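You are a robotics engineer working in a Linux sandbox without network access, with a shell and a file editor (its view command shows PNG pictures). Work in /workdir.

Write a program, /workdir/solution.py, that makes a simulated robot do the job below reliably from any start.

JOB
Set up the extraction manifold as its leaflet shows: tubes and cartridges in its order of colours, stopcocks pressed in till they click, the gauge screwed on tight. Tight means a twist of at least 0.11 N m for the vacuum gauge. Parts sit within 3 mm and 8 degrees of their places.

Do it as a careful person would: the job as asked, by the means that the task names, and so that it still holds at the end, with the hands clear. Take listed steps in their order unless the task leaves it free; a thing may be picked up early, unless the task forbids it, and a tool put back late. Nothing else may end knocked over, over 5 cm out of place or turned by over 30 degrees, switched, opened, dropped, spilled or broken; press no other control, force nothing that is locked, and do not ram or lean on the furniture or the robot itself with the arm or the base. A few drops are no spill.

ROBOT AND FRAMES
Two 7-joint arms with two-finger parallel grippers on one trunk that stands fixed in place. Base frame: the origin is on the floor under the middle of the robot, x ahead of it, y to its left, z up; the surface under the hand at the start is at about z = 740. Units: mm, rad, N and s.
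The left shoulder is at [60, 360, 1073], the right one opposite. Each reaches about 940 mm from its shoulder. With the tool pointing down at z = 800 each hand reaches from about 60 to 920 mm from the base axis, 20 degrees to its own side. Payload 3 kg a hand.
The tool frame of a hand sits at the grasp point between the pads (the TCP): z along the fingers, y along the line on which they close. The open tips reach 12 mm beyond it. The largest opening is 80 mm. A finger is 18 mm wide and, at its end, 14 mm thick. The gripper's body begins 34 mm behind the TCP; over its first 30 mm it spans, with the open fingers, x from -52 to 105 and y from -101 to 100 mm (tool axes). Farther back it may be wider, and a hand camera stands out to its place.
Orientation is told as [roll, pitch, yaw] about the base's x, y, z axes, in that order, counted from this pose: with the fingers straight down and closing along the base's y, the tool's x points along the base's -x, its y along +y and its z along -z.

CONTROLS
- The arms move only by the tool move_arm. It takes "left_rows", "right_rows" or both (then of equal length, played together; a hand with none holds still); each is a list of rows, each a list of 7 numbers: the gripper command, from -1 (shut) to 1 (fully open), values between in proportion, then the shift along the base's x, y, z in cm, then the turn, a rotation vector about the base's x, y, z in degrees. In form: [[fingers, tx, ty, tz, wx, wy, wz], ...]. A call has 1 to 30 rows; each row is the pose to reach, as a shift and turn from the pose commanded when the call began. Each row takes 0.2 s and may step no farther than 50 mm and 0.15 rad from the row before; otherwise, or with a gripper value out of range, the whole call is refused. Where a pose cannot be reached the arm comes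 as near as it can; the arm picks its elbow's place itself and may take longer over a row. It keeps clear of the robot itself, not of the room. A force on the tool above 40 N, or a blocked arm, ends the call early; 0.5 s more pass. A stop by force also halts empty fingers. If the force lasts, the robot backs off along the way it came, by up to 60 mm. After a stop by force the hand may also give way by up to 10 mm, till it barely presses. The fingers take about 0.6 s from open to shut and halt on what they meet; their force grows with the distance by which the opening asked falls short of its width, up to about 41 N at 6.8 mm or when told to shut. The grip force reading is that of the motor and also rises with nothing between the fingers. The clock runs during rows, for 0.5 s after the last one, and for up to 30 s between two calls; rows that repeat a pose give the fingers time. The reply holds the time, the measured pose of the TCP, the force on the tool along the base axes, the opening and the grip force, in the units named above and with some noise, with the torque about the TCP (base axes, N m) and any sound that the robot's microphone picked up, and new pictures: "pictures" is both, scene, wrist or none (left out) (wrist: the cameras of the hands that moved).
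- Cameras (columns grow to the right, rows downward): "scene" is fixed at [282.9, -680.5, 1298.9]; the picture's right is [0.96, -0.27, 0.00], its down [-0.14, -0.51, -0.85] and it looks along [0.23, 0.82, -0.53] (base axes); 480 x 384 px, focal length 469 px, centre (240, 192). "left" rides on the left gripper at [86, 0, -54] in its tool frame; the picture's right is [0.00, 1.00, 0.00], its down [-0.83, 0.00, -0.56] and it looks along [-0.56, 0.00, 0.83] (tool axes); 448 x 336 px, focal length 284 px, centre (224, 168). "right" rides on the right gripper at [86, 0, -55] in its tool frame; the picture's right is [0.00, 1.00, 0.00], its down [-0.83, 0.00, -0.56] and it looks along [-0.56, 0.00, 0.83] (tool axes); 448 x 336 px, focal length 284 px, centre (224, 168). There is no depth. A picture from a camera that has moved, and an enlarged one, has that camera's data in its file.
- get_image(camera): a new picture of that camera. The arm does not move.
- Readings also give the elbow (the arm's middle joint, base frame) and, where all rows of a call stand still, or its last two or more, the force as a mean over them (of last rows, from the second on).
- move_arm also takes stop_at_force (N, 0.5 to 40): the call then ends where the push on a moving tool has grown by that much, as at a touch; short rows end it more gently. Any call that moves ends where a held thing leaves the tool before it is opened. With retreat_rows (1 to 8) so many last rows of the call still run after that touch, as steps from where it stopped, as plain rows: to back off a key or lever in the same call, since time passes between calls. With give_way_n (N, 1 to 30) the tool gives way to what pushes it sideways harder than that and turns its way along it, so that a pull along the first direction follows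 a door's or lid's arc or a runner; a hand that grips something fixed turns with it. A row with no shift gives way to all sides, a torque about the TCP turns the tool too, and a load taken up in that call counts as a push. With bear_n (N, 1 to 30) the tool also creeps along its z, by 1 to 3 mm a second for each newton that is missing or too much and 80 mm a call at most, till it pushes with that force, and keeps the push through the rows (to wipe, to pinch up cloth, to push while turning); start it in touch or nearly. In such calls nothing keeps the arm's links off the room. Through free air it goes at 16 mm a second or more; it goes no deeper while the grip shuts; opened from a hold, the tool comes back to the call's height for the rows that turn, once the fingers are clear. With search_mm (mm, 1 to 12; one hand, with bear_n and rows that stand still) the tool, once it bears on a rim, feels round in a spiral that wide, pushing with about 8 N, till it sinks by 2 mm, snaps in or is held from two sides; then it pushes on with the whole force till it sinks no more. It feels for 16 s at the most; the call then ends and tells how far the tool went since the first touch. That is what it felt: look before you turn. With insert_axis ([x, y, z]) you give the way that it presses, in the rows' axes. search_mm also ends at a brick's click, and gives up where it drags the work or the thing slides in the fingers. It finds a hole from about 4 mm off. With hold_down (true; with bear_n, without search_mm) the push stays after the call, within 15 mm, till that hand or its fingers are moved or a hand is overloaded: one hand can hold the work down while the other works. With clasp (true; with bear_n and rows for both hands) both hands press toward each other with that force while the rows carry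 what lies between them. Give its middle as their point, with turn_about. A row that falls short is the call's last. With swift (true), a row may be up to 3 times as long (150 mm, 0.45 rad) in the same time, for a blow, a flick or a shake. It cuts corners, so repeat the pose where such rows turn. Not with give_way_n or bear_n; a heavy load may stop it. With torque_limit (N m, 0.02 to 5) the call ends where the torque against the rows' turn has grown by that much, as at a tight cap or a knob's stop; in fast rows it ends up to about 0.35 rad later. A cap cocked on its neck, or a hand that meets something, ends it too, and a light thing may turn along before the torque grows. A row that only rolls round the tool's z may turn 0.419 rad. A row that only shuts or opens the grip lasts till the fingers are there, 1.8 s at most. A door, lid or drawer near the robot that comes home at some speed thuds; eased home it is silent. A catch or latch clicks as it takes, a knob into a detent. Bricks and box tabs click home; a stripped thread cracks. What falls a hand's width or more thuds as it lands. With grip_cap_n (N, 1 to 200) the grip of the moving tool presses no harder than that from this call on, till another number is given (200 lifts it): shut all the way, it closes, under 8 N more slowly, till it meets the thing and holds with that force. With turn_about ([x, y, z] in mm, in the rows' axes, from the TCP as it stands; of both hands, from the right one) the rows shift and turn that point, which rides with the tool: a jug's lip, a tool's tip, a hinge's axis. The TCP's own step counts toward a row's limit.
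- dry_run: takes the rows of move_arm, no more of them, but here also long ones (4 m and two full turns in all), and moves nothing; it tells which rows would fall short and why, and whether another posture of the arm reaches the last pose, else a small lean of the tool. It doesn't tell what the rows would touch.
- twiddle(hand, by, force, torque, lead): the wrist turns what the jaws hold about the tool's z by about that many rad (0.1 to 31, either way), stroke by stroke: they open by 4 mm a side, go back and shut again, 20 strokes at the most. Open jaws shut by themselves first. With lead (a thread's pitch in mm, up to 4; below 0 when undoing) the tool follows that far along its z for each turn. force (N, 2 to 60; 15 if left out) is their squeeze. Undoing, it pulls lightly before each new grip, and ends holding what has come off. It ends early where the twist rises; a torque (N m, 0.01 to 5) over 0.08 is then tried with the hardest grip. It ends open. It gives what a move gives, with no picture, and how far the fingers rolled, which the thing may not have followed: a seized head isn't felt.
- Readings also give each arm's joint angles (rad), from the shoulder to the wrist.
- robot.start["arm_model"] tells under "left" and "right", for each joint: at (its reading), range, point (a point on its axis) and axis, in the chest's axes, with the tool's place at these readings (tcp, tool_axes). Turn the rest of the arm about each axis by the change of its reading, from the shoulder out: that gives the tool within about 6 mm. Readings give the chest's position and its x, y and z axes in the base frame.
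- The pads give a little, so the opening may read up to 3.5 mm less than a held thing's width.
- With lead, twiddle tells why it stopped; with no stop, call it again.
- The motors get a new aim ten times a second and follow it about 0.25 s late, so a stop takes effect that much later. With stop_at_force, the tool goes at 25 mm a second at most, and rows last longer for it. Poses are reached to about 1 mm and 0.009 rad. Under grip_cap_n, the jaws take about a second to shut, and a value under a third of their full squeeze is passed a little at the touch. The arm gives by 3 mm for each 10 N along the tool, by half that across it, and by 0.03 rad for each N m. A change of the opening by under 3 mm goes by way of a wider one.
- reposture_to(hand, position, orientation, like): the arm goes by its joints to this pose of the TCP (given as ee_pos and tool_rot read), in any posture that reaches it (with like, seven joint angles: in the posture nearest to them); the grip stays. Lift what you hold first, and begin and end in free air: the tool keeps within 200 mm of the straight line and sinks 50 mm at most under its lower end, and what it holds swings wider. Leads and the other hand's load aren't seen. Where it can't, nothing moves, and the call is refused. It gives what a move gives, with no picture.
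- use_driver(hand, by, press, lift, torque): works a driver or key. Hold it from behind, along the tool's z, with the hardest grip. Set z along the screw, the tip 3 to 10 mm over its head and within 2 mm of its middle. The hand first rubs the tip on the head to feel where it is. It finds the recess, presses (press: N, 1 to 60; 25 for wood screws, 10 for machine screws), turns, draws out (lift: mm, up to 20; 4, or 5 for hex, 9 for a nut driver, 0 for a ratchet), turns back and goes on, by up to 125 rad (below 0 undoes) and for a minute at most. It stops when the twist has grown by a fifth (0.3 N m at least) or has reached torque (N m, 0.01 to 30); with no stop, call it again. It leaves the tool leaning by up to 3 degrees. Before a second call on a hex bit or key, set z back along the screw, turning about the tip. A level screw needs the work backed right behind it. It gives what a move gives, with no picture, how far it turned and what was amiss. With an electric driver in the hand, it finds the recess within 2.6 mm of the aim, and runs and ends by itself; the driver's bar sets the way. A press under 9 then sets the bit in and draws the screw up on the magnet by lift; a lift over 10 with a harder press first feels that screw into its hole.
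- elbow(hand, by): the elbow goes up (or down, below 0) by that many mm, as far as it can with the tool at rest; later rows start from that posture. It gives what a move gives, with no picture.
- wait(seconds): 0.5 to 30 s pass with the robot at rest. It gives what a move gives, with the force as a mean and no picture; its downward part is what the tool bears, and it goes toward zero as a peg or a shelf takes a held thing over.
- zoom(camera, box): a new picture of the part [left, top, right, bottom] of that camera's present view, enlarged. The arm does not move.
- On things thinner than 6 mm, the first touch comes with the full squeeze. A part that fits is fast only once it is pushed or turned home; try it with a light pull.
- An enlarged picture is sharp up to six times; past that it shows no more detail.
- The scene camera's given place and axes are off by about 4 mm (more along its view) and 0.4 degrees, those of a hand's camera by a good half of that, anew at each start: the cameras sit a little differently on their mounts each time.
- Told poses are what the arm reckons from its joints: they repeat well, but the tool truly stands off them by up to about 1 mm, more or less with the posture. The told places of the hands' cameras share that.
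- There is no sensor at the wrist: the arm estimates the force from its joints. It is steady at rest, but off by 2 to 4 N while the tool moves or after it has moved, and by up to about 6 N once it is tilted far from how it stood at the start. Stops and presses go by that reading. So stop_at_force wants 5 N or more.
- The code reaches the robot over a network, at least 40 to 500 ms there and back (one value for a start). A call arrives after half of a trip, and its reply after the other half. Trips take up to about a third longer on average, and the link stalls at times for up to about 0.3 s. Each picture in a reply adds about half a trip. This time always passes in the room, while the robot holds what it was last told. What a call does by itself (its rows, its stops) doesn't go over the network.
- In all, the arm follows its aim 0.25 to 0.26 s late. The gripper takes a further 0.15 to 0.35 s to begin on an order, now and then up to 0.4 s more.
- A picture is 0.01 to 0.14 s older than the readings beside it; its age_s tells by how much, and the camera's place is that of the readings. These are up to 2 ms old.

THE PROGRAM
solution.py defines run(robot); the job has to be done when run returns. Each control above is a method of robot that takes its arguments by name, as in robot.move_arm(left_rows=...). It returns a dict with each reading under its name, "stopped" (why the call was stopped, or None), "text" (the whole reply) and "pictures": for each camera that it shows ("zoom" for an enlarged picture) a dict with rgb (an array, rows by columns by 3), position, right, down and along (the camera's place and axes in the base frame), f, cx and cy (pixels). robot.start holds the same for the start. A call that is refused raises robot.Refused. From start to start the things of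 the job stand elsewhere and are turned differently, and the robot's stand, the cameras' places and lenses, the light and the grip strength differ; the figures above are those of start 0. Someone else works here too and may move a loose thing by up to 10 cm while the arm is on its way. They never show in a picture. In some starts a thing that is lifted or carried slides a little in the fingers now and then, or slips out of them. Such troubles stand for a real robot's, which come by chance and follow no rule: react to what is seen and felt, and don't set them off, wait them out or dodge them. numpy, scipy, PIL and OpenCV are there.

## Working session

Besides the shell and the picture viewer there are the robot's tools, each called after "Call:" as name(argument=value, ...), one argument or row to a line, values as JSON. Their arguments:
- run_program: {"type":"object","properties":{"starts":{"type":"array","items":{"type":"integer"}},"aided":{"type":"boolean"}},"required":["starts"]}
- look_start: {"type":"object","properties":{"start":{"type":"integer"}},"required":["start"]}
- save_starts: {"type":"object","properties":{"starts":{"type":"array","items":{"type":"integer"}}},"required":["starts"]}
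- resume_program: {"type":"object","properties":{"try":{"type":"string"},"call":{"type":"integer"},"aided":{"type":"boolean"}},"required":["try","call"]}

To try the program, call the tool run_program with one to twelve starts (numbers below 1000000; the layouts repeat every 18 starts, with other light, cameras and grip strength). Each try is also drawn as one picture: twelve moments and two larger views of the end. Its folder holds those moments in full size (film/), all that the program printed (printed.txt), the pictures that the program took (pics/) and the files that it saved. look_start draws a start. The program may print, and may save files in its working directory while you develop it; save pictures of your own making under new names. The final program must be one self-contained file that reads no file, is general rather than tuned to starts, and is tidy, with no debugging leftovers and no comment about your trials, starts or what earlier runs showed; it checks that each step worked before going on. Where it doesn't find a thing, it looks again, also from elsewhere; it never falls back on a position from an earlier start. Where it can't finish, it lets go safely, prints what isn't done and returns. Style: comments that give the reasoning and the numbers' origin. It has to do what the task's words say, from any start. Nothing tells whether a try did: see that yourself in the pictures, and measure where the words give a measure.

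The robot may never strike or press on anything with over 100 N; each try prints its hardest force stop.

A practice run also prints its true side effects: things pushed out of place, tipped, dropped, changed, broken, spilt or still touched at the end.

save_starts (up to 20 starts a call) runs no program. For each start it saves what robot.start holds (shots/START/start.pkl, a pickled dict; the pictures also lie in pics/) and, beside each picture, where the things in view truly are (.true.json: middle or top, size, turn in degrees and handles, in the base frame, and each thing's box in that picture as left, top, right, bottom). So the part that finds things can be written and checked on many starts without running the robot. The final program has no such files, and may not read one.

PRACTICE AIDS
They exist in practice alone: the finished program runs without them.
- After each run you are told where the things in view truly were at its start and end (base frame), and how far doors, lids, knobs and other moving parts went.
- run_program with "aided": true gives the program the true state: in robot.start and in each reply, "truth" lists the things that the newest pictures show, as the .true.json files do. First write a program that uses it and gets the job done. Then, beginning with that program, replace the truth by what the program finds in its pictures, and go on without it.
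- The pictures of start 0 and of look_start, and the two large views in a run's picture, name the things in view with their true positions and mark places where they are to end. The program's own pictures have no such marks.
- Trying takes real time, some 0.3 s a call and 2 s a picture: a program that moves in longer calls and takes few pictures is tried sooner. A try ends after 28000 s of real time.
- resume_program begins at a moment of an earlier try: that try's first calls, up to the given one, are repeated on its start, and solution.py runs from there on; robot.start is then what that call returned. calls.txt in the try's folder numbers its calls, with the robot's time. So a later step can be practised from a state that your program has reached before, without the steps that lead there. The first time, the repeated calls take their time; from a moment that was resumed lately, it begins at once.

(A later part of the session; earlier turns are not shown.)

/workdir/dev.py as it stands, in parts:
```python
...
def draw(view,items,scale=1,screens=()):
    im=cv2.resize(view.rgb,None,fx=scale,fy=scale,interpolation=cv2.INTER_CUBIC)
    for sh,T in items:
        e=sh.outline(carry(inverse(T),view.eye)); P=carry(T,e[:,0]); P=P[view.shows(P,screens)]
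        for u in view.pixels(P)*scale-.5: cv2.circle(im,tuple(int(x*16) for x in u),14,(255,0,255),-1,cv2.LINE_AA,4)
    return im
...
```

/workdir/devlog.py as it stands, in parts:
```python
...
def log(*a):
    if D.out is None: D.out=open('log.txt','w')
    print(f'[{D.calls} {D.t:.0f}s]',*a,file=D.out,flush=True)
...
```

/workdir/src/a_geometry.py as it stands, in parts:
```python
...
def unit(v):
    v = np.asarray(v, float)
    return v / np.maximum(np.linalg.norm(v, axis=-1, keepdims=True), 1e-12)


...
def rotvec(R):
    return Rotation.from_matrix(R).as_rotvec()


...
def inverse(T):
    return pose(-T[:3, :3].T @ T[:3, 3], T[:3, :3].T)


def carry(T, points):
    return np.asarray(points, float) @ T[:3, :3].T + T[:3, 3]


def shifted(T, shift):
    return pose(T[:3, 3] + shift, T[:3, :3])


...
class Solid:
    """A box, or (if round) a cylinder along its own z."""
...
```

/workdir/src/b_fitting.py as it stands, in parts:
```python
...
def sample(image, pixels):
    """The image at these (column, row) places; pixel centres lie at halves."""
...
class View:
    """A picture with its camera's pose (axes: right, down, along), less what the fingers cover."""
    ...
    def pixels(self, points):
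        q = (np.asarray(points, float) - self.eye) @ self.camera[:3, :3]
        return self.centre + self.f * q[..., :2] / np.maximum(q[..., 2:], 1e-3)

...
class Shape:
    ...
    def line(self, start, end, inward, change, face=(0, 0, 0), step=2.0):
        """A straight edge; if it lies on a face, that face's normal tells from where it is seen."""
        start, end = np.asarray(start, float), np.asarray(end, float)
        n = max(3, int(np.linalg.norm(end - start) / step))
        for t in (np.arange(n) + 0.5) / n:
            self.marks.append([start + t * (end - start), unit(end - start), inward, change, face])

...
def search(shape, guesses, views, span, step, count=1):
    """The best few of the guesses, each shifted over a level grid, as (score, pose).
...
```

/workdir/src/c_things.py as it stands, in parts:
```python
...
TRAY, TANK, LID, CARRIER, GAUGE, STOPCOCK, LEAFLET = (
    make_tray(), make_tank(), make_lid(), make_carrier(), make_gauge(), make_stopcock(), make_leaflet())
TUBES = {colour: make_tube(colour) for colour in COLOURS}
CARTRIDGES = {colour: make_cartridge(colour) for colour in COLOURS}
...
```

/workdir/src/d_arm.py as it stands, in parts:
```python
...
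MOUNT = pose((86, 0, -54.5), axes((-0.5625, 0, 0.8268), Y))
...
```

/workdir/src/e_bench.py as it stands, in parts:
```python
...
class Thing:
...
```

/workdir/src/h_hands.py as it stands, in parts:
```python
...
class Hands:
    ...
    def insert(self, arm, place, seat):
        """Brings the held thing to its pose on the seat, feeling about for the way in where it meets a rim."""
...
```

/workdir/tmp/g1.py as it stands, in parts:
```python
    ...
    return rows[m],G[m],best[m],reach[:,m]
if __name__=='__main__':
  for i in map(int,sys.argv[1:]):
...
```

```bash
cd /workdir && sed -n '177,222p;243,261p;270,313p' runs/020_start12/log.txt | grep -v "stopped in row" | cut -c1-175
```

```text
[342 703s] SHIFT stopcock
[342 703s] PICK stopcock
[344 712s]   measure stopcock [0.47] moved [-1.4  2.3  0.1] [-1.  0.  0.] at [ 510. -372.  746.] tilt 90 ERR [-0.4  1.3  0.2] ttilt 90
[344 712s]   grasp stopcock right cost 6.0 toolz [-0.05  0.45 -0.89] w 50 axis [-0.89 -0.   -0.45] at [ 7.3  0.  14.6]
[349 725s]   holds right p[ 513.8 -369.5  802. ] z[-0.05  0.45 -0.89] F[1.7, -0.2, 0.3] gap 27.0 gf 41.7
[351 733s]   lower stopcock off [-0.1  0.2  1.3] right p[ 459.9 -414.9  759.1] z[-0.27  0.36 -0.89] F[1.0, 0.2, 2.4] gap 27.0 gf 42.2
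[356 742s]   locate stopcock [0.49, 0.22] p [ 459. -413.  749.] at [ 454. -417.  746.] tilt 90 ERR [-0.7  0.8 -0.2] ttilt 90
[356 742s] PICK stopcock
[358 748s]   measure stopcock [0.44] moved [ 0.3 -0.8 -0.1] [-2. -1.  0.] at [ 455. -418.  746.] tilt 90 ERR [-0.4 -0.1 -0.2] ttilt 90
[358 748s]   grasp stopcock right cost 2.0 toolz [-0.5  -0.07 -0.86] w 24 axis [-0.86  0.   -0.5 ] at [12.5  0.  18.4]
[363 760s]   holds right p[ 465.8 -411.8  801. ] z[-0.5  -0.08 -0.86] F[1.1, 0.6, -0.3] gap 12.8 gf 41.8
[364 760s]   grip stopcock [0.47, 0.49] slid [-0.4  0.1  0.6] [-0. -0.  1.] at [ 455. -418.  790.] tilt 90 ERR [-0.3 -0.2 -1.4] ttilt 90
[367 769s]   grip stopcock [0.17, 0.23] slid [0. 0. 0.] [0. 0. 0.] at [615. -65. 922.] tilt 0 ERR [-0.3  0.8 -0.4] ttilt 0
[369 772s]   lower stopcock off [-0.6 -0.4  2.9] right p[610.2 -76.2 917.7] z[ 0.01  0.86 -0.51] F[1.0, -1.3, -1.8] gap 12.8 gf 41.9
[371 773s]   grip stopcock [0.25, 0.26] slid [0. 0. 0.] [0. 0. 0.] at [616. -65. 911.] tilt 0 ERR [-0.2 -0.   0.3] ttilt 0
[373 776s]   lower stopcock off [-0.1  0.5  3.3] right p[610.8 -75.5 918. ] z[ 0.01  0.86 -0.5 ] F[1.5, -0.6, 0.1] gap 12.8 gf 42.5
[376 780s]   lower stopcock off [-0.2  0.1  5.1] right p[613.7 -75.9 919.8] z[ 0.01  0.86 -0.5 ] F[3.2, 0.0, 1.1] gap 12.8 gf 42.3
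[379 784s]   lower stopcock off [ 0.5 -0.6  3.4] right p[608.2 -76.5 918.2] z[ 0.02  0.86 -0.51] F[4.4, 0.5, -0.2] gap 12.8 gf 41.8
[381 785s]   grip stopcock [0.24, 0.22] slid [0. 0. 0.] [0. 0. 0.] at [613. -65. 912.] tilt 0 ERR [ 0.1  0.9 -0.2] ttilt 0
[383 788s]   lower stopcock off [-0.4 -0.1  5. ] right p[612.  -73.4 919.7] z[ 0.01  0.86 -0.51] F[3.3, -0.5, 0.4] gap 12.8 gf 41.7
[386 792s]   lower stopcock off [0.  0.9 3.5] right p[609.3 -77.7 918.2] z[ 0.01  0.86 -0.5 ] F[2.4, 2.1, 0.8] gap 12.8 gf 42.3
[389 796s]   lower stopcock off [0.1 0.9 5. ] right p[609.5 -72.5 919.7] z[ 0.01  0.86 -0.5 ] F[2.5, -0.1, 0.0] gap 12.8 gf 42.8
[392 800s]   lower stopcock off [ 0.1 -0.3  4.9] right p[612.4 -78.9 919.6] z[ 0.01  0.86 -0.5 ] F[3.2, -0.6, 0.1] gap 12.8 gf 42.5
[394 800s]   grip stopcock [0.22, 0.23] slid [0. 0. 0.] [0. 0. 0.] at [618. -67. 913.] tilt 0 ERR [-0.3  0.9 -0. ] ttilt 0
[396 804s]   lower stopcock off [0.5 0.2 5.1] right p[615.9 -73.2 919.8] z[ 0.01  0.86 -0.5 ] F[4.0, -1.0, 1.1] gap 12.8 gf 42.4
[399 808s]   lower stopcock off [-0.1 -0.2  4.8] right p[610.8 -71.  919.5] z[ 0.01  0.86 -0.5 ] F[3.4, -0.9, 0.7] gap 12.8 gf 41.7
[402 811s]   lower stopcock off [-0.2  0.7  5. ] right p[606.2 -72.7 919.7] z[ 0.01  0.86 -0.5 ] F[2.3, -0.1, 1.9] gap 12.6 gf 42.5
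[405 815s]   lower stopcock off [ 0.2 -0.5  5. ] right p[606.4 -79.  919.7] z[ 0.02  0.86 -0.51] F[2.8, -0.3, 0.3] gap 12.6 gf 42.1
[408 820s]   lower stopcock off [-0.1  0.1  4.9] right p[610.7 -81.1 919.6] z[ 0.01  0.86 -0.5 ] F[2.5, -0.2, 0.6] gap 12.6 gf 42.2
[411 824s]   lower stopcock off [-0.   0.   4.9] right p[615.4 -78.5 919.6] z[ 0.01  0.86 -0.51] F[2.6, -1.5, 1.0] gap 12.6 gf 42.0
[412 824s] TROUBLE <run_path>.Trouble: the stopcock does not go in
[416 834s]   lower stopcock off [ 0.7 -0.2 -0.2] right p[ 466.4 -411.9  757.3] z[-0.51 -0.07 -0.86] F[-0.5, 0.7, 0.7] gap 12.6 gf 42.2
[459 924s] STEP plug_cartridge yellow None state458 cpu 119 pics 92
[462 928s]   locate yellow cartridge [0.67, 0.35] p [ 464. -483.  747.] at [ 461. -481.  749.] tilt 87 ERR [ 0.4 -1.4 -0.3] ttilt 88
[462 928s] PICK yellow cartridge
[464 937s]   measure yellow cartridge [0.57] moved [-0.6  1.4  0.4] [ 0.  1. -0.] at [ 461. -480.  749.] tilt 88 ERR [-0.3 -0.2 -0.4] ttilt 88
[464 937s]   grasp yellow cartridge right cost 2.0 toolz [-0.57  0.2  -0.8 ] w 26 axis [-0.77  0.   -0.63] at [30.1  0.  37.1]
[469 947s]   holds right p[ 476.2 -486.2  803.7] z[-0.57  0.2  -0.8 ] F[0.2, -0.4, 0.4] gap 13.7 gf 42.1
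[470 947s]   grip yellow cartridge [0.62, 0.51] slid [-0.2  0.1 -0.3] [-0. -0.  0.] at [ 460. -480.  794.] tilt 88 ERR [ 0.4 -0.4 -0.2] ttilt 88
[473 954s]   grip yellow cartridge [0.53, 0.52] slid [ 0.3 -0.1 -0.2] [-0.  0.  0.] at [609.  32. 967.] tilt 0 ERR [-0.2 -0.   0.2] ttilt 0
[475 958s]   lower yellow cartridge off [ 0.5 -0.3  1.8] right p[611.5  22.2 961.4] z[-0.2   0.76 -0.62] F[2.2, -1.0, 5.2] gap 13.7 gf 42.0
[479 963s]   measure yellow cartridge [0.6] moved [ 1.  -1.  -1.2] [0. 0. 0.] at [610.  31. 944.] tilt 0 ERR [-0.1 -1.4  0.3] ttilt 0
[479 963s] STEP plug_cartridge green None state478 cpu 125 pics 98
[479 963s] PICK green cartridge
[482 977s]   measure green cartridge [0.36] moved [ 1.3 -2.3  0.1] [-0.  1. -0.] at [341. -98. 749.] tilt 88 ERR [-22.1   3.   -0.4] ttilt 96
[482 977s]   grasp green cartridge right cost 1.9 toolz [-0.6  0.1 -0.8] w 26 axis [-0.77  0.   -0.63] at [30.1  0.  37.1]
[487 987s]   holds right p[ 357.5 -101.7  803.8] z[-0.6  0.1 -0.8] F[-0.1, 0.9, 0.4] gap 13.7 gf 41.9
[488 987s]   grip green cartridge [0.35, 0.34] slid [-0.5 -0.  -0.2] [ 0. -1. -0.] at [341. -99. 793.] tilt 87 ERR [-22.3   3.1  -0.7] ttilt 95
[491 994s]   grip green cartridge [0.31, 0.33] slid [-0.2 -0.1  0.1] [ 0. -0. -0.] at [611. -28. 968.] tilt 0 ERR [  0.4  -0.5 -22.1] ttilt 178
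[493 998s]   lower green cartridge off [-0.2 -0.3  0.4] right p[609.4 -37.3 960.5] z[ 0.04  0.76 -0.65] F[3.8, -0.3, -0.3] gap 13.7 gf 41.7
[497 1002s]   measure green cartridge [0.4] moved [-0.5  0.5 -0.1] [-0.  0. -0.] at [610. -27. 945.] tilt 0 ERR [-0.1 -0.6 -8.5] ttilt 180
[511 1037s]   locate red cartridge [0.67, 0.55] p [ 623. -416.  747.] at [ 609. -398.  749.] tilt 88 ERR [-0.9 -0.1 -0.1] ttilt 88
[511 1037s] PICK red cartridge
[513 1047s]   measure red cartridge [0.62] moved [ 1.  -0.4 -0.3] [ 0.  0. -0.] at [ 610. -399.  748.] tilt 88 ERR [-0.  -0.6 -0.6] ttilt 88
[513 1047s]   grasp red cartridge right cost 5.4 toolz [-0.41  0.5  -0.76] w 26 axis [-0.74 -0.   -0.68] at [33.6  0.  43.9]
[518 1059s]   holds right p[ 625.6 -417.5  803.5] z[-0.41  0.51 -0.76] F[1.8, 0.1, -0.8] gap 13.7 gf 41.9
[519 1059s]   grip red cartridge [0.53, 0.53] slid [-1.4  0.1  0.4] [ 0. -2. -0.] at [ 611. -399.  791.] tilt 87 ERR [-0.2 -0.2 -1.6] ttilt 88
[522 1066s]   grip red cartridge [0.51, 0.61] slid [ 1.   0.1 -0.7] [-0.  3.  0.] at [608.  73. 967.] tilt 3 ERR [0.1 0.1 0.3] ttilt 2
[524 1070s]   lower red cartridge off [-0.6 -0.4  9.1] right p[598.7  74.1 975.6] z[ 0.73 -0.15 -0.66] F[0.7, -3.0, 0.0] gap 13.7 gf 42.4
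[526 1071s]   grip red cartridge [0.6, 0.59] slid [-0.2  0.   0.1] [ 0. -1. -0.] at [609.  72. 957.] tilt 0 ERR [0.2 0.3 0. ] ttilt 1
[528 1074s]   lower red cartridge off [ 0.1  0.6 10.2] right p[598.6  74.9 976.6] z[ 0.73 -0.15 -0.66] F[-0.5, -3.3, 1.7] gap 13.7 gf 42.3
[531 1078s]   lower red cartridge off [-0.2  0.6 11.8] right p[601.6  75.1 978.2] z[ 0.73 -0.15 -0.67] F[0.2, -2.5, 1.1] gap 13.7 gf 41.7
[534 1083s]   lower red cartridge off [ 0.9 -0.4 10.6] right p[596.4  74.2 977. ] z[ 0.73 -0.16 -0.66] F[-0.1, -2.9, 1.4] gap 13.7 gf 42.4
[536 1084s]   grip red cartridge [0.62, 0.62] slid [ 0.2  0.  -0.2] [-0.  1.  0.] at [606.  72. 958.] tilt 1 ERR [ 0.9  0.1 -0.4] ttilt 1
[538 1087s]   lower red cartridge off [-0.7  0.5 11.8] right p[599.9  77.5 978.2] z[ 0.73 -0.16 -0.66] F[-0.1, -3.1, 1.0] gap 13.7 gf 41.6
[541 1092s]   lower red cartridge off [-0.2  0.9  1.6] right p[597.2  73.  968. ] z[ 0.74 -0.16 -0.66] F[0.6, -3.4, 2.6] gap 13.7 gf 42.3
[545 1096s]   measure red cartridge [0.52] moved [-2.5 -1.5 -1.4] [ 0. -0.  0.] at [607.  71. 944.] tilt 0 ERR [-0.4  0.1  0.1] ttilt 0
[545 1096s] STEP plug_cartridge blue None state544 cpu 153 pics 112
[545 1096s] PICK blue cartridge
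[548 1106s]   measure blue cartridge [0.69] moved [-1.1  2.  -0.1] [0. 0. 0.] at [ 555. -455.  749.] tilt 88 ERR [-0.2 -0.4 -0.3] ttilt 88
[548 1106s]   grasp blue cartridge right cost 1.9 toolz [-0.15  0.6  -0.78] w 26 axis [-0.76  0.   -0.64] at [30.4 -0.  38.2]
[553 1115s]   holds right p[ 558.3 -473.   803.7] z[-0.15  0.6  -0.79] F[0.9, 0.5, -0.5] gap 14.6 gf 42.2
[554 1115s]   grip blue cartridge [0.54, 0.5] slid [-0.1  0.2 -0.4] [-0. -0.  0.] at [ 554. -455.  793.] tilt 88 ERR [ 0.1  0.6 -0.6] ttilt 88
[557 1124s]   grip blue cartridge [0.5, 0.49] slid [ 0.1 -0.2 -0.1] [-0.  0.  0.] at [610. -69. 968.] tilt 1 ERR [-0.2 -0.3 -0.3] ttilt 0
[559 1127s]   lower blue cartridge off [-0.1  0.6 10.1] right p[610.  -77.4 971.1] z[ 0.02  0.76 -0.64] F[1.8, -0.6, 1.4] gap 14.6 gf 42.2
[561 1128s]   grip blue cartridge [0.57, 0.57] slid [ 0.3 -0.  -0.2] [-0.  1.  0.] at [611. -69. 957.] tilt 1 ERR [ 0.7 -0.9 -0.2] ttilt 1
[563 1132s]   lower blue cartridge off [-0.3  0.3  8.9] right p[609.6 -77.5 969.9] z[ 0.03  0.77 -0.64] F[3.0, -0.2, 0.8] gap 14.6 gf 42.1
[566 1135s]   lower blue cartridge off [-0.1  0.1 11.4] right p[613.2 -77.6 972.4] z[ 0.02  0.77 -0.64] F[2.6, -0.5, 0.4] gap 14.6 gf 41.8
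[569 1140s]   lower blue cartridge off [1.2 0.3 9.5] right p[607.9 -77.7 970.5] z[ 0.03  0.77 -0.63] F[3.9, -1.2, -0.7] gap 14.6 gf 41.8
[571 1140s]   grip blue cartridge [0.58, 0.54] slid [-0.4 -0.1  0.2] [ 0. -1. -0.] at [608. -68. 957.] tilt 1 ERR [-0.4  0.1  0.4] ttilt 1
[573 1144s]   lower blue cartridge off [ 0.1 -0.3 11.4] right p[611.5 -75.7 972.4] z[ 0.03  0.76 -0.65] F[3.7, -0.9, 0.4] gap 14.6 gf 41.5
[576 1148s]   lower blue cartridge off [ 0.1  0.1 11.5] right p[608.6 -80.5 972.5] z[ 0.02  0.76 -0.65] F[3.3, 0.3, 0.9] gap 14.6 gf 42.0
[579 1152s]   lower blue cartridge off [ 0.1 -0.   1.6] right p[608.5 -75.5 962.6] z[ 0.03  0.76 -0.65] F[3.3, 0.9, 4.8] gap 14.6 gf 41.8
[583 1158s]   measure blue cartridge [0.57] moved [-1.4  2.2 -1.2] [ 0.  0. -0.] at [609. -66. 944.] tilt 0 ERR [ 0.1 -0.3  0.4] ttilt 0
```

```bash
cd /workdir && grep -n 'TROUBLE\|STEP' runs/020_start15/log.txt | cut -c1-150 | tail -22; grep -B8 -A8 'TROUBLE.*cannot get' runs/020_start15/log.txt | grep -v "stopped in row" | cut -c1-200 | head -50
```

```text
14:[23 56s] STEP sink_carrier state22 cpu 29 pics 16
25:[42 97s] STEP stand_tube red 69.0 state41 cpu 31 pics 21
34:[59 131s] STEP stand_tube yellow 29.0 state58 cpu 33 pics 25
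43:[77 169s] STEP stand_tube green -29.0 state76 cpu 34 pics 29
52:[94 202s] STEP stand_tube blue -69.0 state93 cpu 36 pics 33
61:[111 235s] STEP close_lid state110 cpu 41 pics 37
71:[129 274s] STEP press_stopcock 29.0 state128 cpu 43 pics 41
88:[164 354s] STEP press_stopcock -29.0 state163 cpu 50 pics 48
105:[201 443s] STEP press_stopcock 69.0 state200 cpu 58 pics 55
122:[234 508s] STEP press_stopcock -69.0 state233 cpu 62 pics 62
150:[289 640s] STEP plug_cartridge yellow None state288 cpu 74 pics 72
159:[306 680s] STEP plug_cartridge green None state305 cpu 83 pics 76
161:[309 694s] TROUBLE <run_path>.Trouble: the left hand cannot get where it should
[291 651s]   grasp yellow cartridge right cost 2.6 toolz [ 0.22 -0.55 -0.81] w 26 axis [-0.77 -0.   -0.63] at [35.6 -0.  41.5]
[296 663s]   holds right p[ 454.6 -213.   803.8] z[ 0.22 -0.55 -0.81] F[-2.0, 2.2, 2.0] gap 14.8 gf 20.4
[297 663s]   grip yellow cartridge [0.6, 0.48] slid [ 0.   0.3 -0.1] [-0. -0.  0.] at [ 463. -235.  793.] tilt 87 ERR [0.4 0.8 0. ] ttilt 88
[300 670s]   grip yellow cartridge [0.59, 0.61] slid [-0.3  0.1  0.5] [-0.  1. -0.] at [500. 238. 967.] tilt 1 ERR [-0.  -0.2  0.1] ttilt 2
[302 675s]   lower yellow cartridge off [0.  0.4 1.7] right p[502.6 227.7 968.8] z[-0.18  0.76 -0.62] F[-0.6, 0.8, 0.7] gap 14.4 gf 20.9
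[306 680s]   measure yellow cartridge [0.68] moved [ 0.8 -1.4 -1. ] [ 0. -0. -0.] at [501. 236. 945.] tilt 0 ERR [ 0.8 -1.   0.7] ttilt 0
[306 680s] STEP plug_cartridge green None state305 cpu 83 pics 76
[306 680s] PICK green cartridge
[309 694s] TROUBLE <run_path>.Trouble: the left hand cannot get where it should
[310 696s] PICK green cartridge
[313 706s]   measure green cartridge [0.44] moved [ 4.  -3.1  1.8] [4. 5. 0.] at [278.  32. 751.] tilt 95 ERR [-0.9 -0.6 -4.1] ttilt 97
[313 706s]   grasp green cartridge left cost 2.1 toolz [ 0.6   0.35 -0.72] w 26 axis [-0.77  0.   -0.63] at [30.1  0.  37. ]
[318 717s]   holds left p[261.6  24.  804. ] z[ 0.6   0.35 -0.72] F[1.0, -3.1, -2.1] gap 14.8 gf 21.2
[319 717s]   grip green cartridge [0.5, 0.54] slid [ 1.5 -0.1 -0.4] [-0.  2.  0.] at [277.  33. 797.] tilt 97 ERR [-0.6  0.3 -3.7] ttilt 97
[322 725s]   grip green cartridge [0.61, 0.62] slid [-0.2 -0.1  0.5] [-0.  0.  0.] at [501. 178. 967.] tilt 0 ERR [-3.9  1.3  1. ] ttilt 1
[324 729s]   lower green cartridge off [-0.6 -0.5 12.2] left p[509.6 176.3 972.4] z[-0.79  0.08 -0.61] F[1.8, -5.1, 2.2] gap 15.0 gf 21.0
```

```bash
cd /workdir && sed -n '168,260p' runs/020_start15/log.txt | grep -v "stopped in row" | cut -c1-165 | grep -v 'lower green' | head -40; cat dev.py; ls runs/020_start15/v03[0-3]*
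```

```text
[326 730s]   grip green cartridge [0.59, 0.57] slid [ 0.2 -0.  -0. ] [0. 1. 0.] at [500. 178. 960.] tilt 1 ERR [-3.7  0.8  0.7] ttilt 1
[336 745s]   grip green cartridge [0.58, 0.61] slid [ 0.7  0.  -0.4] [ 0.  1. -0.] at [498. 178. 958.] tilt 1 ERR [-2.9  0.2  0. ] ttilt 0
[349 764s]   grip green cartridge [0.58, 0.55] slid [-0.8 -0.   0.4] [ 0. -1. -0.] at [501. 176. 960.] tilt 1 ERR [-3.7  0.6  0.8] ttilt 1
[352 772s]      ! move_arm ['heard: thud']
[355 775s]   measure green cartridge [0.13] moved [0. 0. 0.] [0. 0. 0.] at [501. 178. 946.] tilt 0 ERR [  0.8 -59.1   1.6] ttilt 0
[358 783s]   measure green cartridge [0.09] moved [0. 0. 0.] [0. 0. 0.] at [501. 178. 946.] tilt 0 ERR [  0.8 -59.1   1.6] ttilt 0
[360 787s] Traceback (most recent call last):
  File "solution.py", line 1908, in run
    try: _run(Spy(robot))
         ~~~~^^^^^^^^^^^^
  File "solution.py", line 1795, in run
    job.do()
    ~~~~~~^^
  File "solution.py", line 1578, in do
    self.attempt(self.plug_cartridge, next(part for part in bench.cartridges if part.colour == colour), stopcock)
    ~~~~~~~~~~~~^^^^^^^^^^^^^^^^^^^^^^^^^^^^^^^^^^^^^^^^^^^^^^^^^^^^^^^^^^^^^^^^^^^^^^^^^^^^^^^^^^^^^^^^^^^^^^^^^
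  File "solution.py", line 1837, in <lambda>
    f=getattr(cls,name); setattr(cls,name,lambda self,*a,**k:g(f,self,*a,**k))
                                                             ~^^^^^^^^^^^^^^^
  File "solution.py", line 1887, in _
    r=f(self,step,*a)
  File "solution.py", line 1560, in attempt
    return step(*arguments)
  File "solution.py", line 1741, in plug_cartridge
    self.hands.put(arm, place, seat)
    ~~~~~~~~~~~~~~^^^^^^^^^^^^^^^^^^
  File "solution.py", line 1467, in put
    self.check(thing, place, arm)
    ~~~~~~~~~~^^^^^^^^^^^^^^^^^^^
  File "solution.py", line 1472, in check
    self.eyes.inspect(thing, arm)
    ~~~~~~~~~~~~~~~~~^^^^^^^^^^^^
  File "solution.py", line 1311, in inspect
    if self.measure(thing, [arm.look(thing.points(12))]):
       ~~~~~~~~~~~~^^^^^^^^^^^^^^^^^^^^^^^^^^^^^^^^^^^^^
  File "solution.py", line 1837, in <lambda>
    f=getattr(cls,name); setattr(cls,name,lambda self,*a,**k:g(f,self,*a,**k))
                                                             ~^^^^^^^^^^^^^^^
  File "solution.py", line 1846, in _
    T0=thing.T; _shares.clear(); r=f(self,thing,views); _views('measure',thing,views,T0)
"""Development helpers: load src modules into one namespace."""
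import glob, pickle, sys, json, time
for f in sorted(glob.glob('/workdir/src/*.py')): exec(compile(open(f).read(),f,'exec'))
from meas import sheet, ld
np.set_printoptions(suppress=True,precision=2,linewidth=170)
NOM=pose((86,0,-54.5),np.array([[0,1,0],[-.8268,0,-.5625],[-.5625,0,.8268]]).T)
NOM[:3,:3]=Rotation.from_matrix(NOM[:3,:3]).as_matrix()
def told(s,h): return pose(s[h+'_ee_pos'],Rotation.from_euler('xyz',s[h+'_tool_rot']).as_matrix()@DOWN)
def which(c,s): return min(['left','right'],key=lambda h:np.linalg.norm(np.array(s[h+'_ee_pos'])-c['position']))
def draw(view,items,scale=1,screens=()):
    im=cv2.resize(view.rgb,None,fx=scale,fy=scale,interpolation=cv2.INTER_CUBIC)
    for sh,T in items:
        e=sh.outline(carry(inverse(T),view.eye)); P=carry(T,e[:,0]); P=P[view.shows(P,screens)]
        for u in view.pixels(P)*scale-.5: cv2.circle(im,tuple(int(x*16) for x in u),14,(255,0,255),-1,cv2.LINE_AA,4)
    return im
def show(T): return f"{T[:3,3].round(2)} r{np.degrees(rotvec(T[:3,:3])).round(2)}"
def _pads(gap,yb=9.72,x=8.75,zt=12.0,zr=-5.4,rho=4.0,yr=8.4):
    s=Shape()
    for k in (-1,1):
        y=lambda d:k*(gap/2+d)
        s.line((x,y(yb),-5),(x,y(yb),7),-k*Y,DARK,step=.6)
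        m=unit([66,0,80])
        s.line(np.array([x-rho,y(2.5),zt-rho])+rho*m,np.array([x-rho,y(9),zt-rho])+rho*m,-Z,DARK,step=.5)
        s.line((-x,y(2),zr),(-x,y(7.5),zr),Z,DARK,step=.5)
        s.line((-7.5,y(yr),zr),(7.5,y(yr),zr),-k*Y,DARK,step=1)
    return s
def mounts(i):
    s=pickle.load(open(f'/workdir/shots/{i}/start.pkl','rb')); M={}
    for h in ['right','left']:
        c=s['pictures'][h]
        T,q=fit(_pads(s[h+'_finger_gap']),pose(),[View(c,NOM,np.percentile(c['rgb'],95)*np.ones(3))],7,(3,3,3,.25,.25,.25),pivot=NOM[:3,3],rounds=4)
        M[h]=inverse(T)@NOM
    return M
def vw(run,n,M,white=(210,210,210)):
    c,s=ld(run,n); h=which(c,s); return View(c,told(s,h)@M[h],white)
def asview(d,M=None,white=(210,210,210)):
    cam=d['tool']@M[d['hand']] if M else d['camera']
    v=View(d,cam,white,[Solid(*s) for s in d.get('screens',())]); v.hand=d.get('hand')
    if 'clear' in d: v.clear=d['clear']
    return v
def survey(i):
    f=[g for r in ('009','010','011') for g in glob.glob(f'/workdir/runs/{r}_start{i}/log.pkl')][0]
    log=pickle.load(open(f,'rb'))[0]; M={}
    for h in ['left','right']:
        d=log['views']['fing'+h]
        T,q=fit(_pads(d['gap']),pose(),[View(d,NOM,np.percentile(d['rgb'],95)*np.ones(3))],7,(3,3,3,.25,.25,.25),pivot=NOM[:3,3],rounds=4)
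        M[h]=inverse(T)@NOM
    log['M']=M
    log['V']={n:asview(d,M) for n,d in log['views'].items()}
    log['things']=lambda n:[t for t in log['truth'].values() if n in t['name']]
    return log
def survey2(i):
    s=survey(i); b=pickle.load(open(f'/workdir/tmp/big{i}.pkl','rb')); s.update(b); W={}
    P=np.concatenate([carry(b['tray'],[(-35+dx,-261+y,30) for dx in(-12,0,12) for y in(-42,0,42)]),carry(b['lid'],[(x,y,17.5) for x in(-30,30) for y in(-80,-50,50,80)])])
    for h,n in(('left','overL'),('right','overR')):
        v=s['V'][n]; W[h]=np.median(sample(v.rgb,v.pixels(P[v.shows(P)])),0)
    s['W']=W; s['V']={n:asview(d,s['M'],W[d['hand']]) for n,d in s['views'].items()}
    return s
def screens_of(s):
    K=s['tray']
    return [x.at(s['tank']) for x in TANK_BULK]+[x.at(s['leaflet']) for x in LEAFLET.solids]+[x.at(s['lid']) for x in LID.solids]+[x.at(s['carrier']) for x in CARRIER.solids]+[x.at(s['gauge']) for x in GAUGE.solids]+[x.at(K) for x in TRAY.solids[5:]]+[rod(carry(K,p),carry(K,p+100*Z),9) for p in RACK_PLACES]
def true_parts(i):
    """lying parts from vision, corrected by the truth"""
    tr,hits=pickle.load(open(f'/workdir/tmp/hits{i}.pkl','rb')); parts=pickle.load(open(f'/workdir/tmp/parts{i}.pkl','rb')); out=[]
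    for k,(t,(kind,T)) in enumerate(zip(tr,parts)):
        c=(5,0,8) if kind=='stopcock' else (0,0,29.5)
        if np.linalg.norm((carry(T,c)-t['centre'])[:2])>10 or kind!='stopcock':
            H=[h for h in hits[k] if np.linalg.norm((carry(h[2],c)-t['centre'])[:2])<8]; T2=max(H,key=lambda h:h[1])[2]
            if angle(T2[:3,2],T[:3,2])>30: T=T2
        a=T[:3,2]; a=unit(a*(1,1,0))*np.sin(np.radians(t['tilt']))+Z*np.cos(np.radians(t['tilt']))
        R=axes(a,T[:3,0]); out.append((kind,pose(np.array(t['centre'])-R@c,R)))
    return out
class FakeRobot:
    def __init__(s,start): s.start=start
    def get_image(s,camera): return s.start
def fake(i):
    """bench and arms for layout i, from the survey and the truth"""
    s=survey2(i); b=Bench(); K=pose(s['kit']); r=FakeRobot(s['start'])
    b.tray.T=K; b.tank.T=K.copy(); b.leaflet.T=s['leaflet']; b.lid.T=s['lid']; b.carrier.T=s['carrier']; b.gauge.T=s['gauge']
    sc=iter(b.stopcocks)
    for kind,T in true_parts(i):
        (next(sc) if kind=='stopcock' else [c for c in b.cartridges if c.colour==kind][0]).T=T
    for t,p in zip(b.tubes,RACK_PLACES): t.T=K@pose(p)
    return b,[Arm(r,h) for h in('left','right')],s
runs/020_start15/v0300_grip.pkl
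runs/020_start15/v0306_measure.pkl
runs/020_start15/v0313_measure.pkl
runs/020_start15/v0319_grip.pkl
runs/020_start15/v0322_grip.pkl
runs/020_start15/v0326_grip.pkl
runs/020_start15/v0336_grip.pkl
```

```bash
cd /workdir && cat > dv.py <<'EOF'
from dev import *
def load(f):
    kind,colour,T0,T,views,arms,solids=pickle.load(open(f,'rb'))
    shape={'stopcock':STOPCOCK,'lid':LID,'tank':TANK,'carrier':CARRIER,'gauge':GAUGE}.get(kind) or (CARTRIDGES if kind=='cartridge' else TUBES)[colour]
    V=[];A=[]
    for d in views:
        k=int(np.argmin([np.linalg.norm((a[1]@MOUNT)[:3,3]-d['camera'][:3,3]) for a in arms]))
        v=View(d,d['camera'],arms[k][0]); v.clear=d['clear']; V.append(v); A.append(arms[k])
    th=Thing(kind,shape,colour); th.T=T0
    return th,T0,T,V,A,[Solid(*s) for s in solids]
def save(name,ims,cols=2):
    h=max(i.shape[0] for i in ims); w=max(i.shape[1] for i in ims); rows=(len(ims)+cols-1)//cols
    S=np.zeros((rows*h,cols*w,3),np.uint8)
    for k,i in enumerate(ims): S[k//cols*h:k//cols*h+i.shape[0],k%cols*w:k%cols*w+i.shape[1]]=i
    cv2.imwrite('/workdir/tmp/'+name+'.png',S[...,::-1])
EOF
cat > tmp/a1.py <<'EOF'
import sys; sys.path.insert(0,'/workdir')
from dv import *
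ims=[]
for f in ['020_start15/v0322_grip','020_start15/v0300_grip','020_start12/v0482_measure','020_start12/v0491_grip']:
    th,T0,T,V,A,S=load(f'/workdir/runs/{f}.pkl'); print(V[0].f,V[0].rgb.shape, (inverse(A[0][1])@V[0].camera)[:3,3], np.degrees(rotvec((inverse(A[0][1])@V[0].camera)[:3,:3]@MOUNT[:3,:3].T)))
    ims.append(draw(V[0],[(th.shape,T)],1.5))
save('a1',ims)
EOF
python tmp/a1.py
```

```text
356.2 (336, 448, 3) [ 87.83   2.37 -52.91] [ 0.16 -0.04 -0.13]
357.3 (336, 448, 3) [ 85.9    2.82 -51.42] [-0.3   0.    0.11]
524.9 (336, 448, 3) [ 82.84   2.3  -55.41] [ 0.08 -0.1  -0.1 ]
361.1 (336, 448, 3) [ 82.84   2.3  -55.41] [ 0.08 -0.1  -0.1 ]
```

View /workdir/tmp/a1.png

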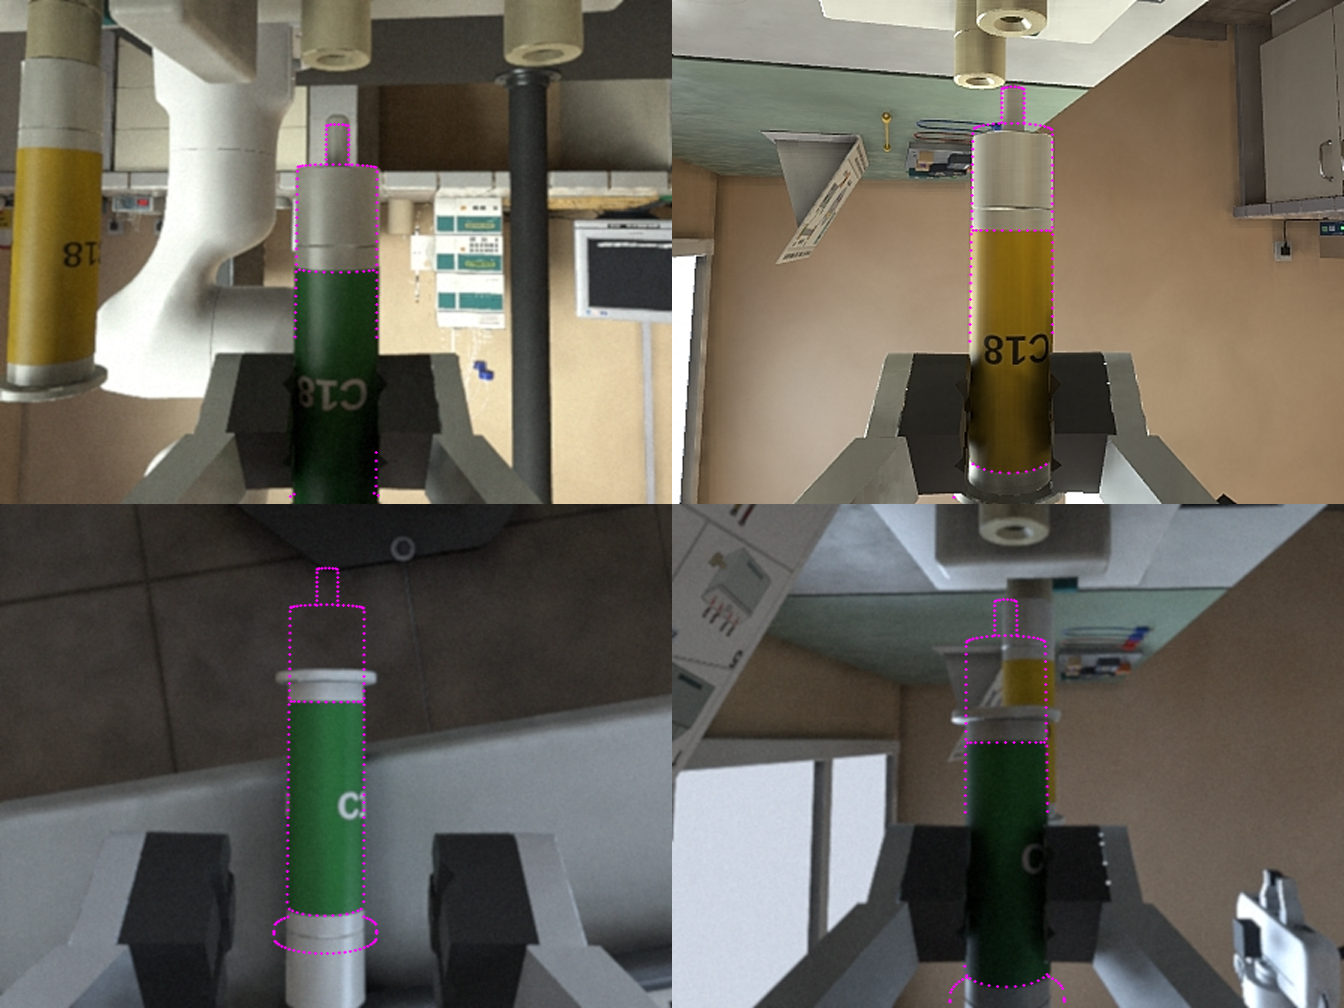

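```bash
cd /workdir
python - <<'EOF'
import json,glob
for f in glob.glob('/workdir/shots/2/pics/*scene*.true.json')[:1]:
    d=json.load(open(f)); 
    for t in (d if isinstance(d,list) else d['things']): print({k:v for k,v in t.items() if k not in('box',)})
EOF
cat > tmp/a2.py <<'EOF'
import sys,re; sys.path.insert(0,'/workdir')
from dv import *
def entries(pat,runs='020'):
    for lg in sorted(glob.glob(f'/workdir/runs/{runs}_start*/log.txt')):
        for l in open(lg):
            m=re.match(r'\[(\d+) \d+s\]\s+(measure|grip|locate) (.*?) \[.*tilt (\d+) ERR \[(.*?)\] ttilt (\d+)',l)
            if m and re.search(pat,m[2]+' '+m[3]):
                yield lg.replace('log.txt',f'v{int(m[1]):04d}_{m[2]}.pkl'),np.array(m[5].split(),float),int(m[4]),int(m[6])
if __name__=='__main__':
    ims=[]
    zs=np.arange(-14,72,.1); ys=np.arange(-13,13,.1)
    for f,err,tilt,tt in entries('(grip|measure) .*cartridge'):
        if abs(tilt-tt)>0 or np.abs(err).max()>5: continue
        th,T0,T,V,A,S=load(f); v=V[0]; T=shifted(T,-err); e=carry(inverse(T),v.eye)
        if 'measure' in f and tilt<20: continue
        u=unit(e*(1,1,0)); w=np.cross(Z,u)
        r=np.where(zs<0,2.2,7.8)[:,None]; front=np.sqrt(np.maximum(r**2-ys**2,0))
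        P=zs[:,None,None]*Z+ys[None,:,None]*w+front[...,None]*u
        ims.append(sample(v.rgb,v.pixels(carry(T,P))))
    print(len(ims)); ims=ims[::2][:12]
    out=np.concatenate([i[:,60:200] for i in ims],1)
    for z in range(-10,71,5): cv2.line(out,(0,int((z+14)*10)),(15,int((z+14)*10)),(255,0,255)); cv2.putText(out,str(z),(16,int((z+14)*10)+4),0,.4,(255,0,255))
    save('a1',[out],1)
EOF
python tmp/a2.py
```

```text
{'name': 'tube carrier', 'centre': [460.0, 338.0, 802.0], 'size': [176.0, 68.0, 112.0], 'yaw': -90.0, 'tilt': 0, 'foot_top_z': [746.0, 858.0]}
{'name': 'manifold lid', 'centre': [585.0, 338.0, 767.0], 'size': [196.0, 88.0, 43.0], 'yaw': -90.0, 'tilt': 0, 'foot_top_z': [746.0, 789.0]}
{'name': 'collection tube', 'centre': [610.0, -174.0, 796.0], 'size': [16.0, 16.0, 100.0], 'yaw': -90.0, 'tilt': 0, 'foot_top_z': [746.0, 846.0]}
{'name': 'extraction cartridge', 'centre': [479.0, 115.0, 755.0], 'size': [21.0, 21.0, 76.0], 'yaw': 156.0, 'tilt': 88, 'foot_top_z': [743.0, 767.0]}
{'name': 'collection tube', 'centre': [610.0, -90.0, 796.0], 'size': [16.0, 16.0, 100.0], 'yaw': -90.0, 'tilt': 0, 'foot_top_z': [746.0, 846.0]}
{'name': 'extraction cartridge', 'centre': [356.0, -124.0, 757.0], 'size': [21.0, 21.0, 76.0], 'yaw': -152.0, 'tilt': 84, 'foot_top_z': [742.0, 771.0]}
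{'name': 'collection tube', 'centre': [610.0, -216.0, 796.0], 'size': [16.0, 16.0, 100.0], 'yaw': -90.0, 'tilt': 0, 'foot_top_z': [746.0, 846.0]}
{'name': 'extraction cartridge', 'centre': [462.0, 217.0, 755.0], 'size': [21.0, 21.0, 76.0], 'yaw': 84.0, 'tilt': 88, 'foot_top_z': [743.0, 767.0]}
{'name': 'collection tube', 'centre': [610.0, -132.0, 796.0], 'size': [16.0, 16.0, 100.0], 'yaw': -90.0, 'tilt': 0, 'foot_top_z': [746.0, 846.0]}
{'name': 'extraction cartridge', 'centre': [626.0, 1.0, 755.0], 'size': [21.0, 21.0, 76.0], 'yaw': -22.0, 'tilt': 88, 'foot_top_z': [743.0, 767.0]}
{'name': 'stopcock', 'centre': [319.0, 15.0, 746.0], 'size': [14.0, 24.0, 34.0], 'yaw': 24.0, 'tilt': 90, 'foot_top_z': [736.0, 756.0]}
{'name': 'stopcock', 'centre': [627.0, 73.0, 752.0], 'size': [14.0, 24.0, 34.0], 'yaw': -125.0, 'tilt': 90, 'foot_top_z': [742.0, 762.0]}
{'name': 'stopcock', 'centre': [443.0, -293.0, 746.0], 'size': [14.0, 24.0, 34.0], 'yaw': -169.0, 'tilt': 90, 'foot_top_z': [737.0, 755.0]}
{'name': 'stopcock', 'centre': [364.0, -204.0, 752.0], 'size': [14.0, 24.0, 34.0], 'yaw': -11.0, 'tilt': 90, 'foot_top_z': [742.0, 762.0]}
{'name': 'vacuum gauge', 'centre': [335.0, 186.0, 756.0], 'size': [40.0, 40.0, 32.0], 'yaw': 13.0, 'tilt': 0, 'foot_top_z': [740.0, 772.0]}
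{'name': 'manifold tank', 'centre': [550.0, 79.0, 812.0], 'size': [254.0, 88.0, 133.0], 'yaw': -90.0, 'tilt': 0, 'foot_top_z': [746.0, 879.0]}
29
```

View /workdir/tmp/a1.png

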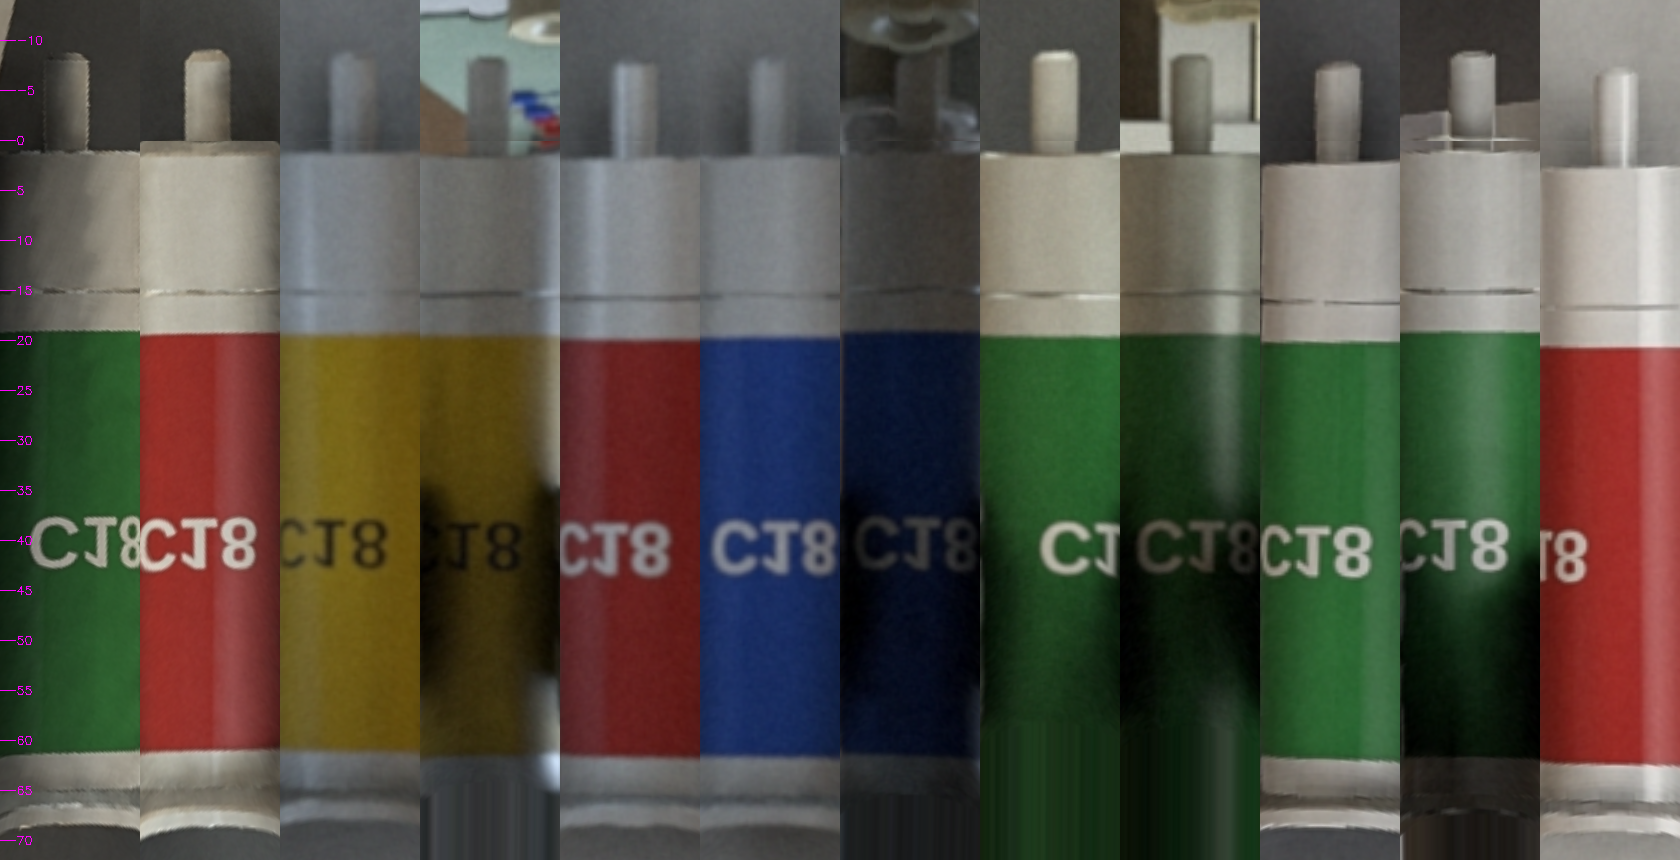

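```bash
cd /workdir && cat > tmp/a3.py <<'EOF'
from a2 import *
ims=[]
L=[e for e in entries('(grip|measure) stopcock') if 'start2' in e[0] or 'start12' in e[0]]
print(len(L))
for f,err,tilt,tt in L[:7]+[e for e in L if 'start2' in e[0]][:9]:
    th,T0,T,V,A,S=load(f); ims.append(draw(V[0],[(th.shape,T)],1)); print(f[-26:],err,tilt)
save('a1',ims,4)
EOF
cd tmp && python a3.py
```

```text
71
_start12/v0133_measure.pkl [-1.  -0.1 -0. ] 90
_start12/v0199_measure.pkl [-0.3  0.1  0.1] 90
020_start12/v0205_grip.pkl [-0.4  0.2  0.5] 90
020_start12/v0207_grip.pkl [-0.1  0.4 -0.3] 0
020_start12/v0211_grip.pkl [-0.4  0.3 -0.1] 0
_start12/v0225_measure.pkl [-0.3  0.7 -0.1] 0
020_start12/v0231_grip.pkl [-0.   0.3 -0.2] 1
0_start2/v0133_measure.pkl [ 0.2  0.2 -0.2] 90
0_start2/v0228_measure.pkl [-0.3 -0.2  0.2] 91
/020_start2/v0234_grip.pkl [0.8 0.5 0. ] 91
/020_start2/v0237_grip.pkl [ 0.4 -0.2 -0.3] 0
0_start2/v0244_measure.pkl [ 0.6  0.1 -0.1] 0
/020_start2/v0250_grip.pkl [ 0.5 -0.2 -0.7] 1
/020_start2/v0252_grip.pkl [ 0.1 -0.3 -0.5] 0
0_start2/v0258_measure.pkl [ 0.   1.7 -0. ] 0
0_start2/v0262_measure.pkl [ 0.3 -0.2 -0.4] 90
```

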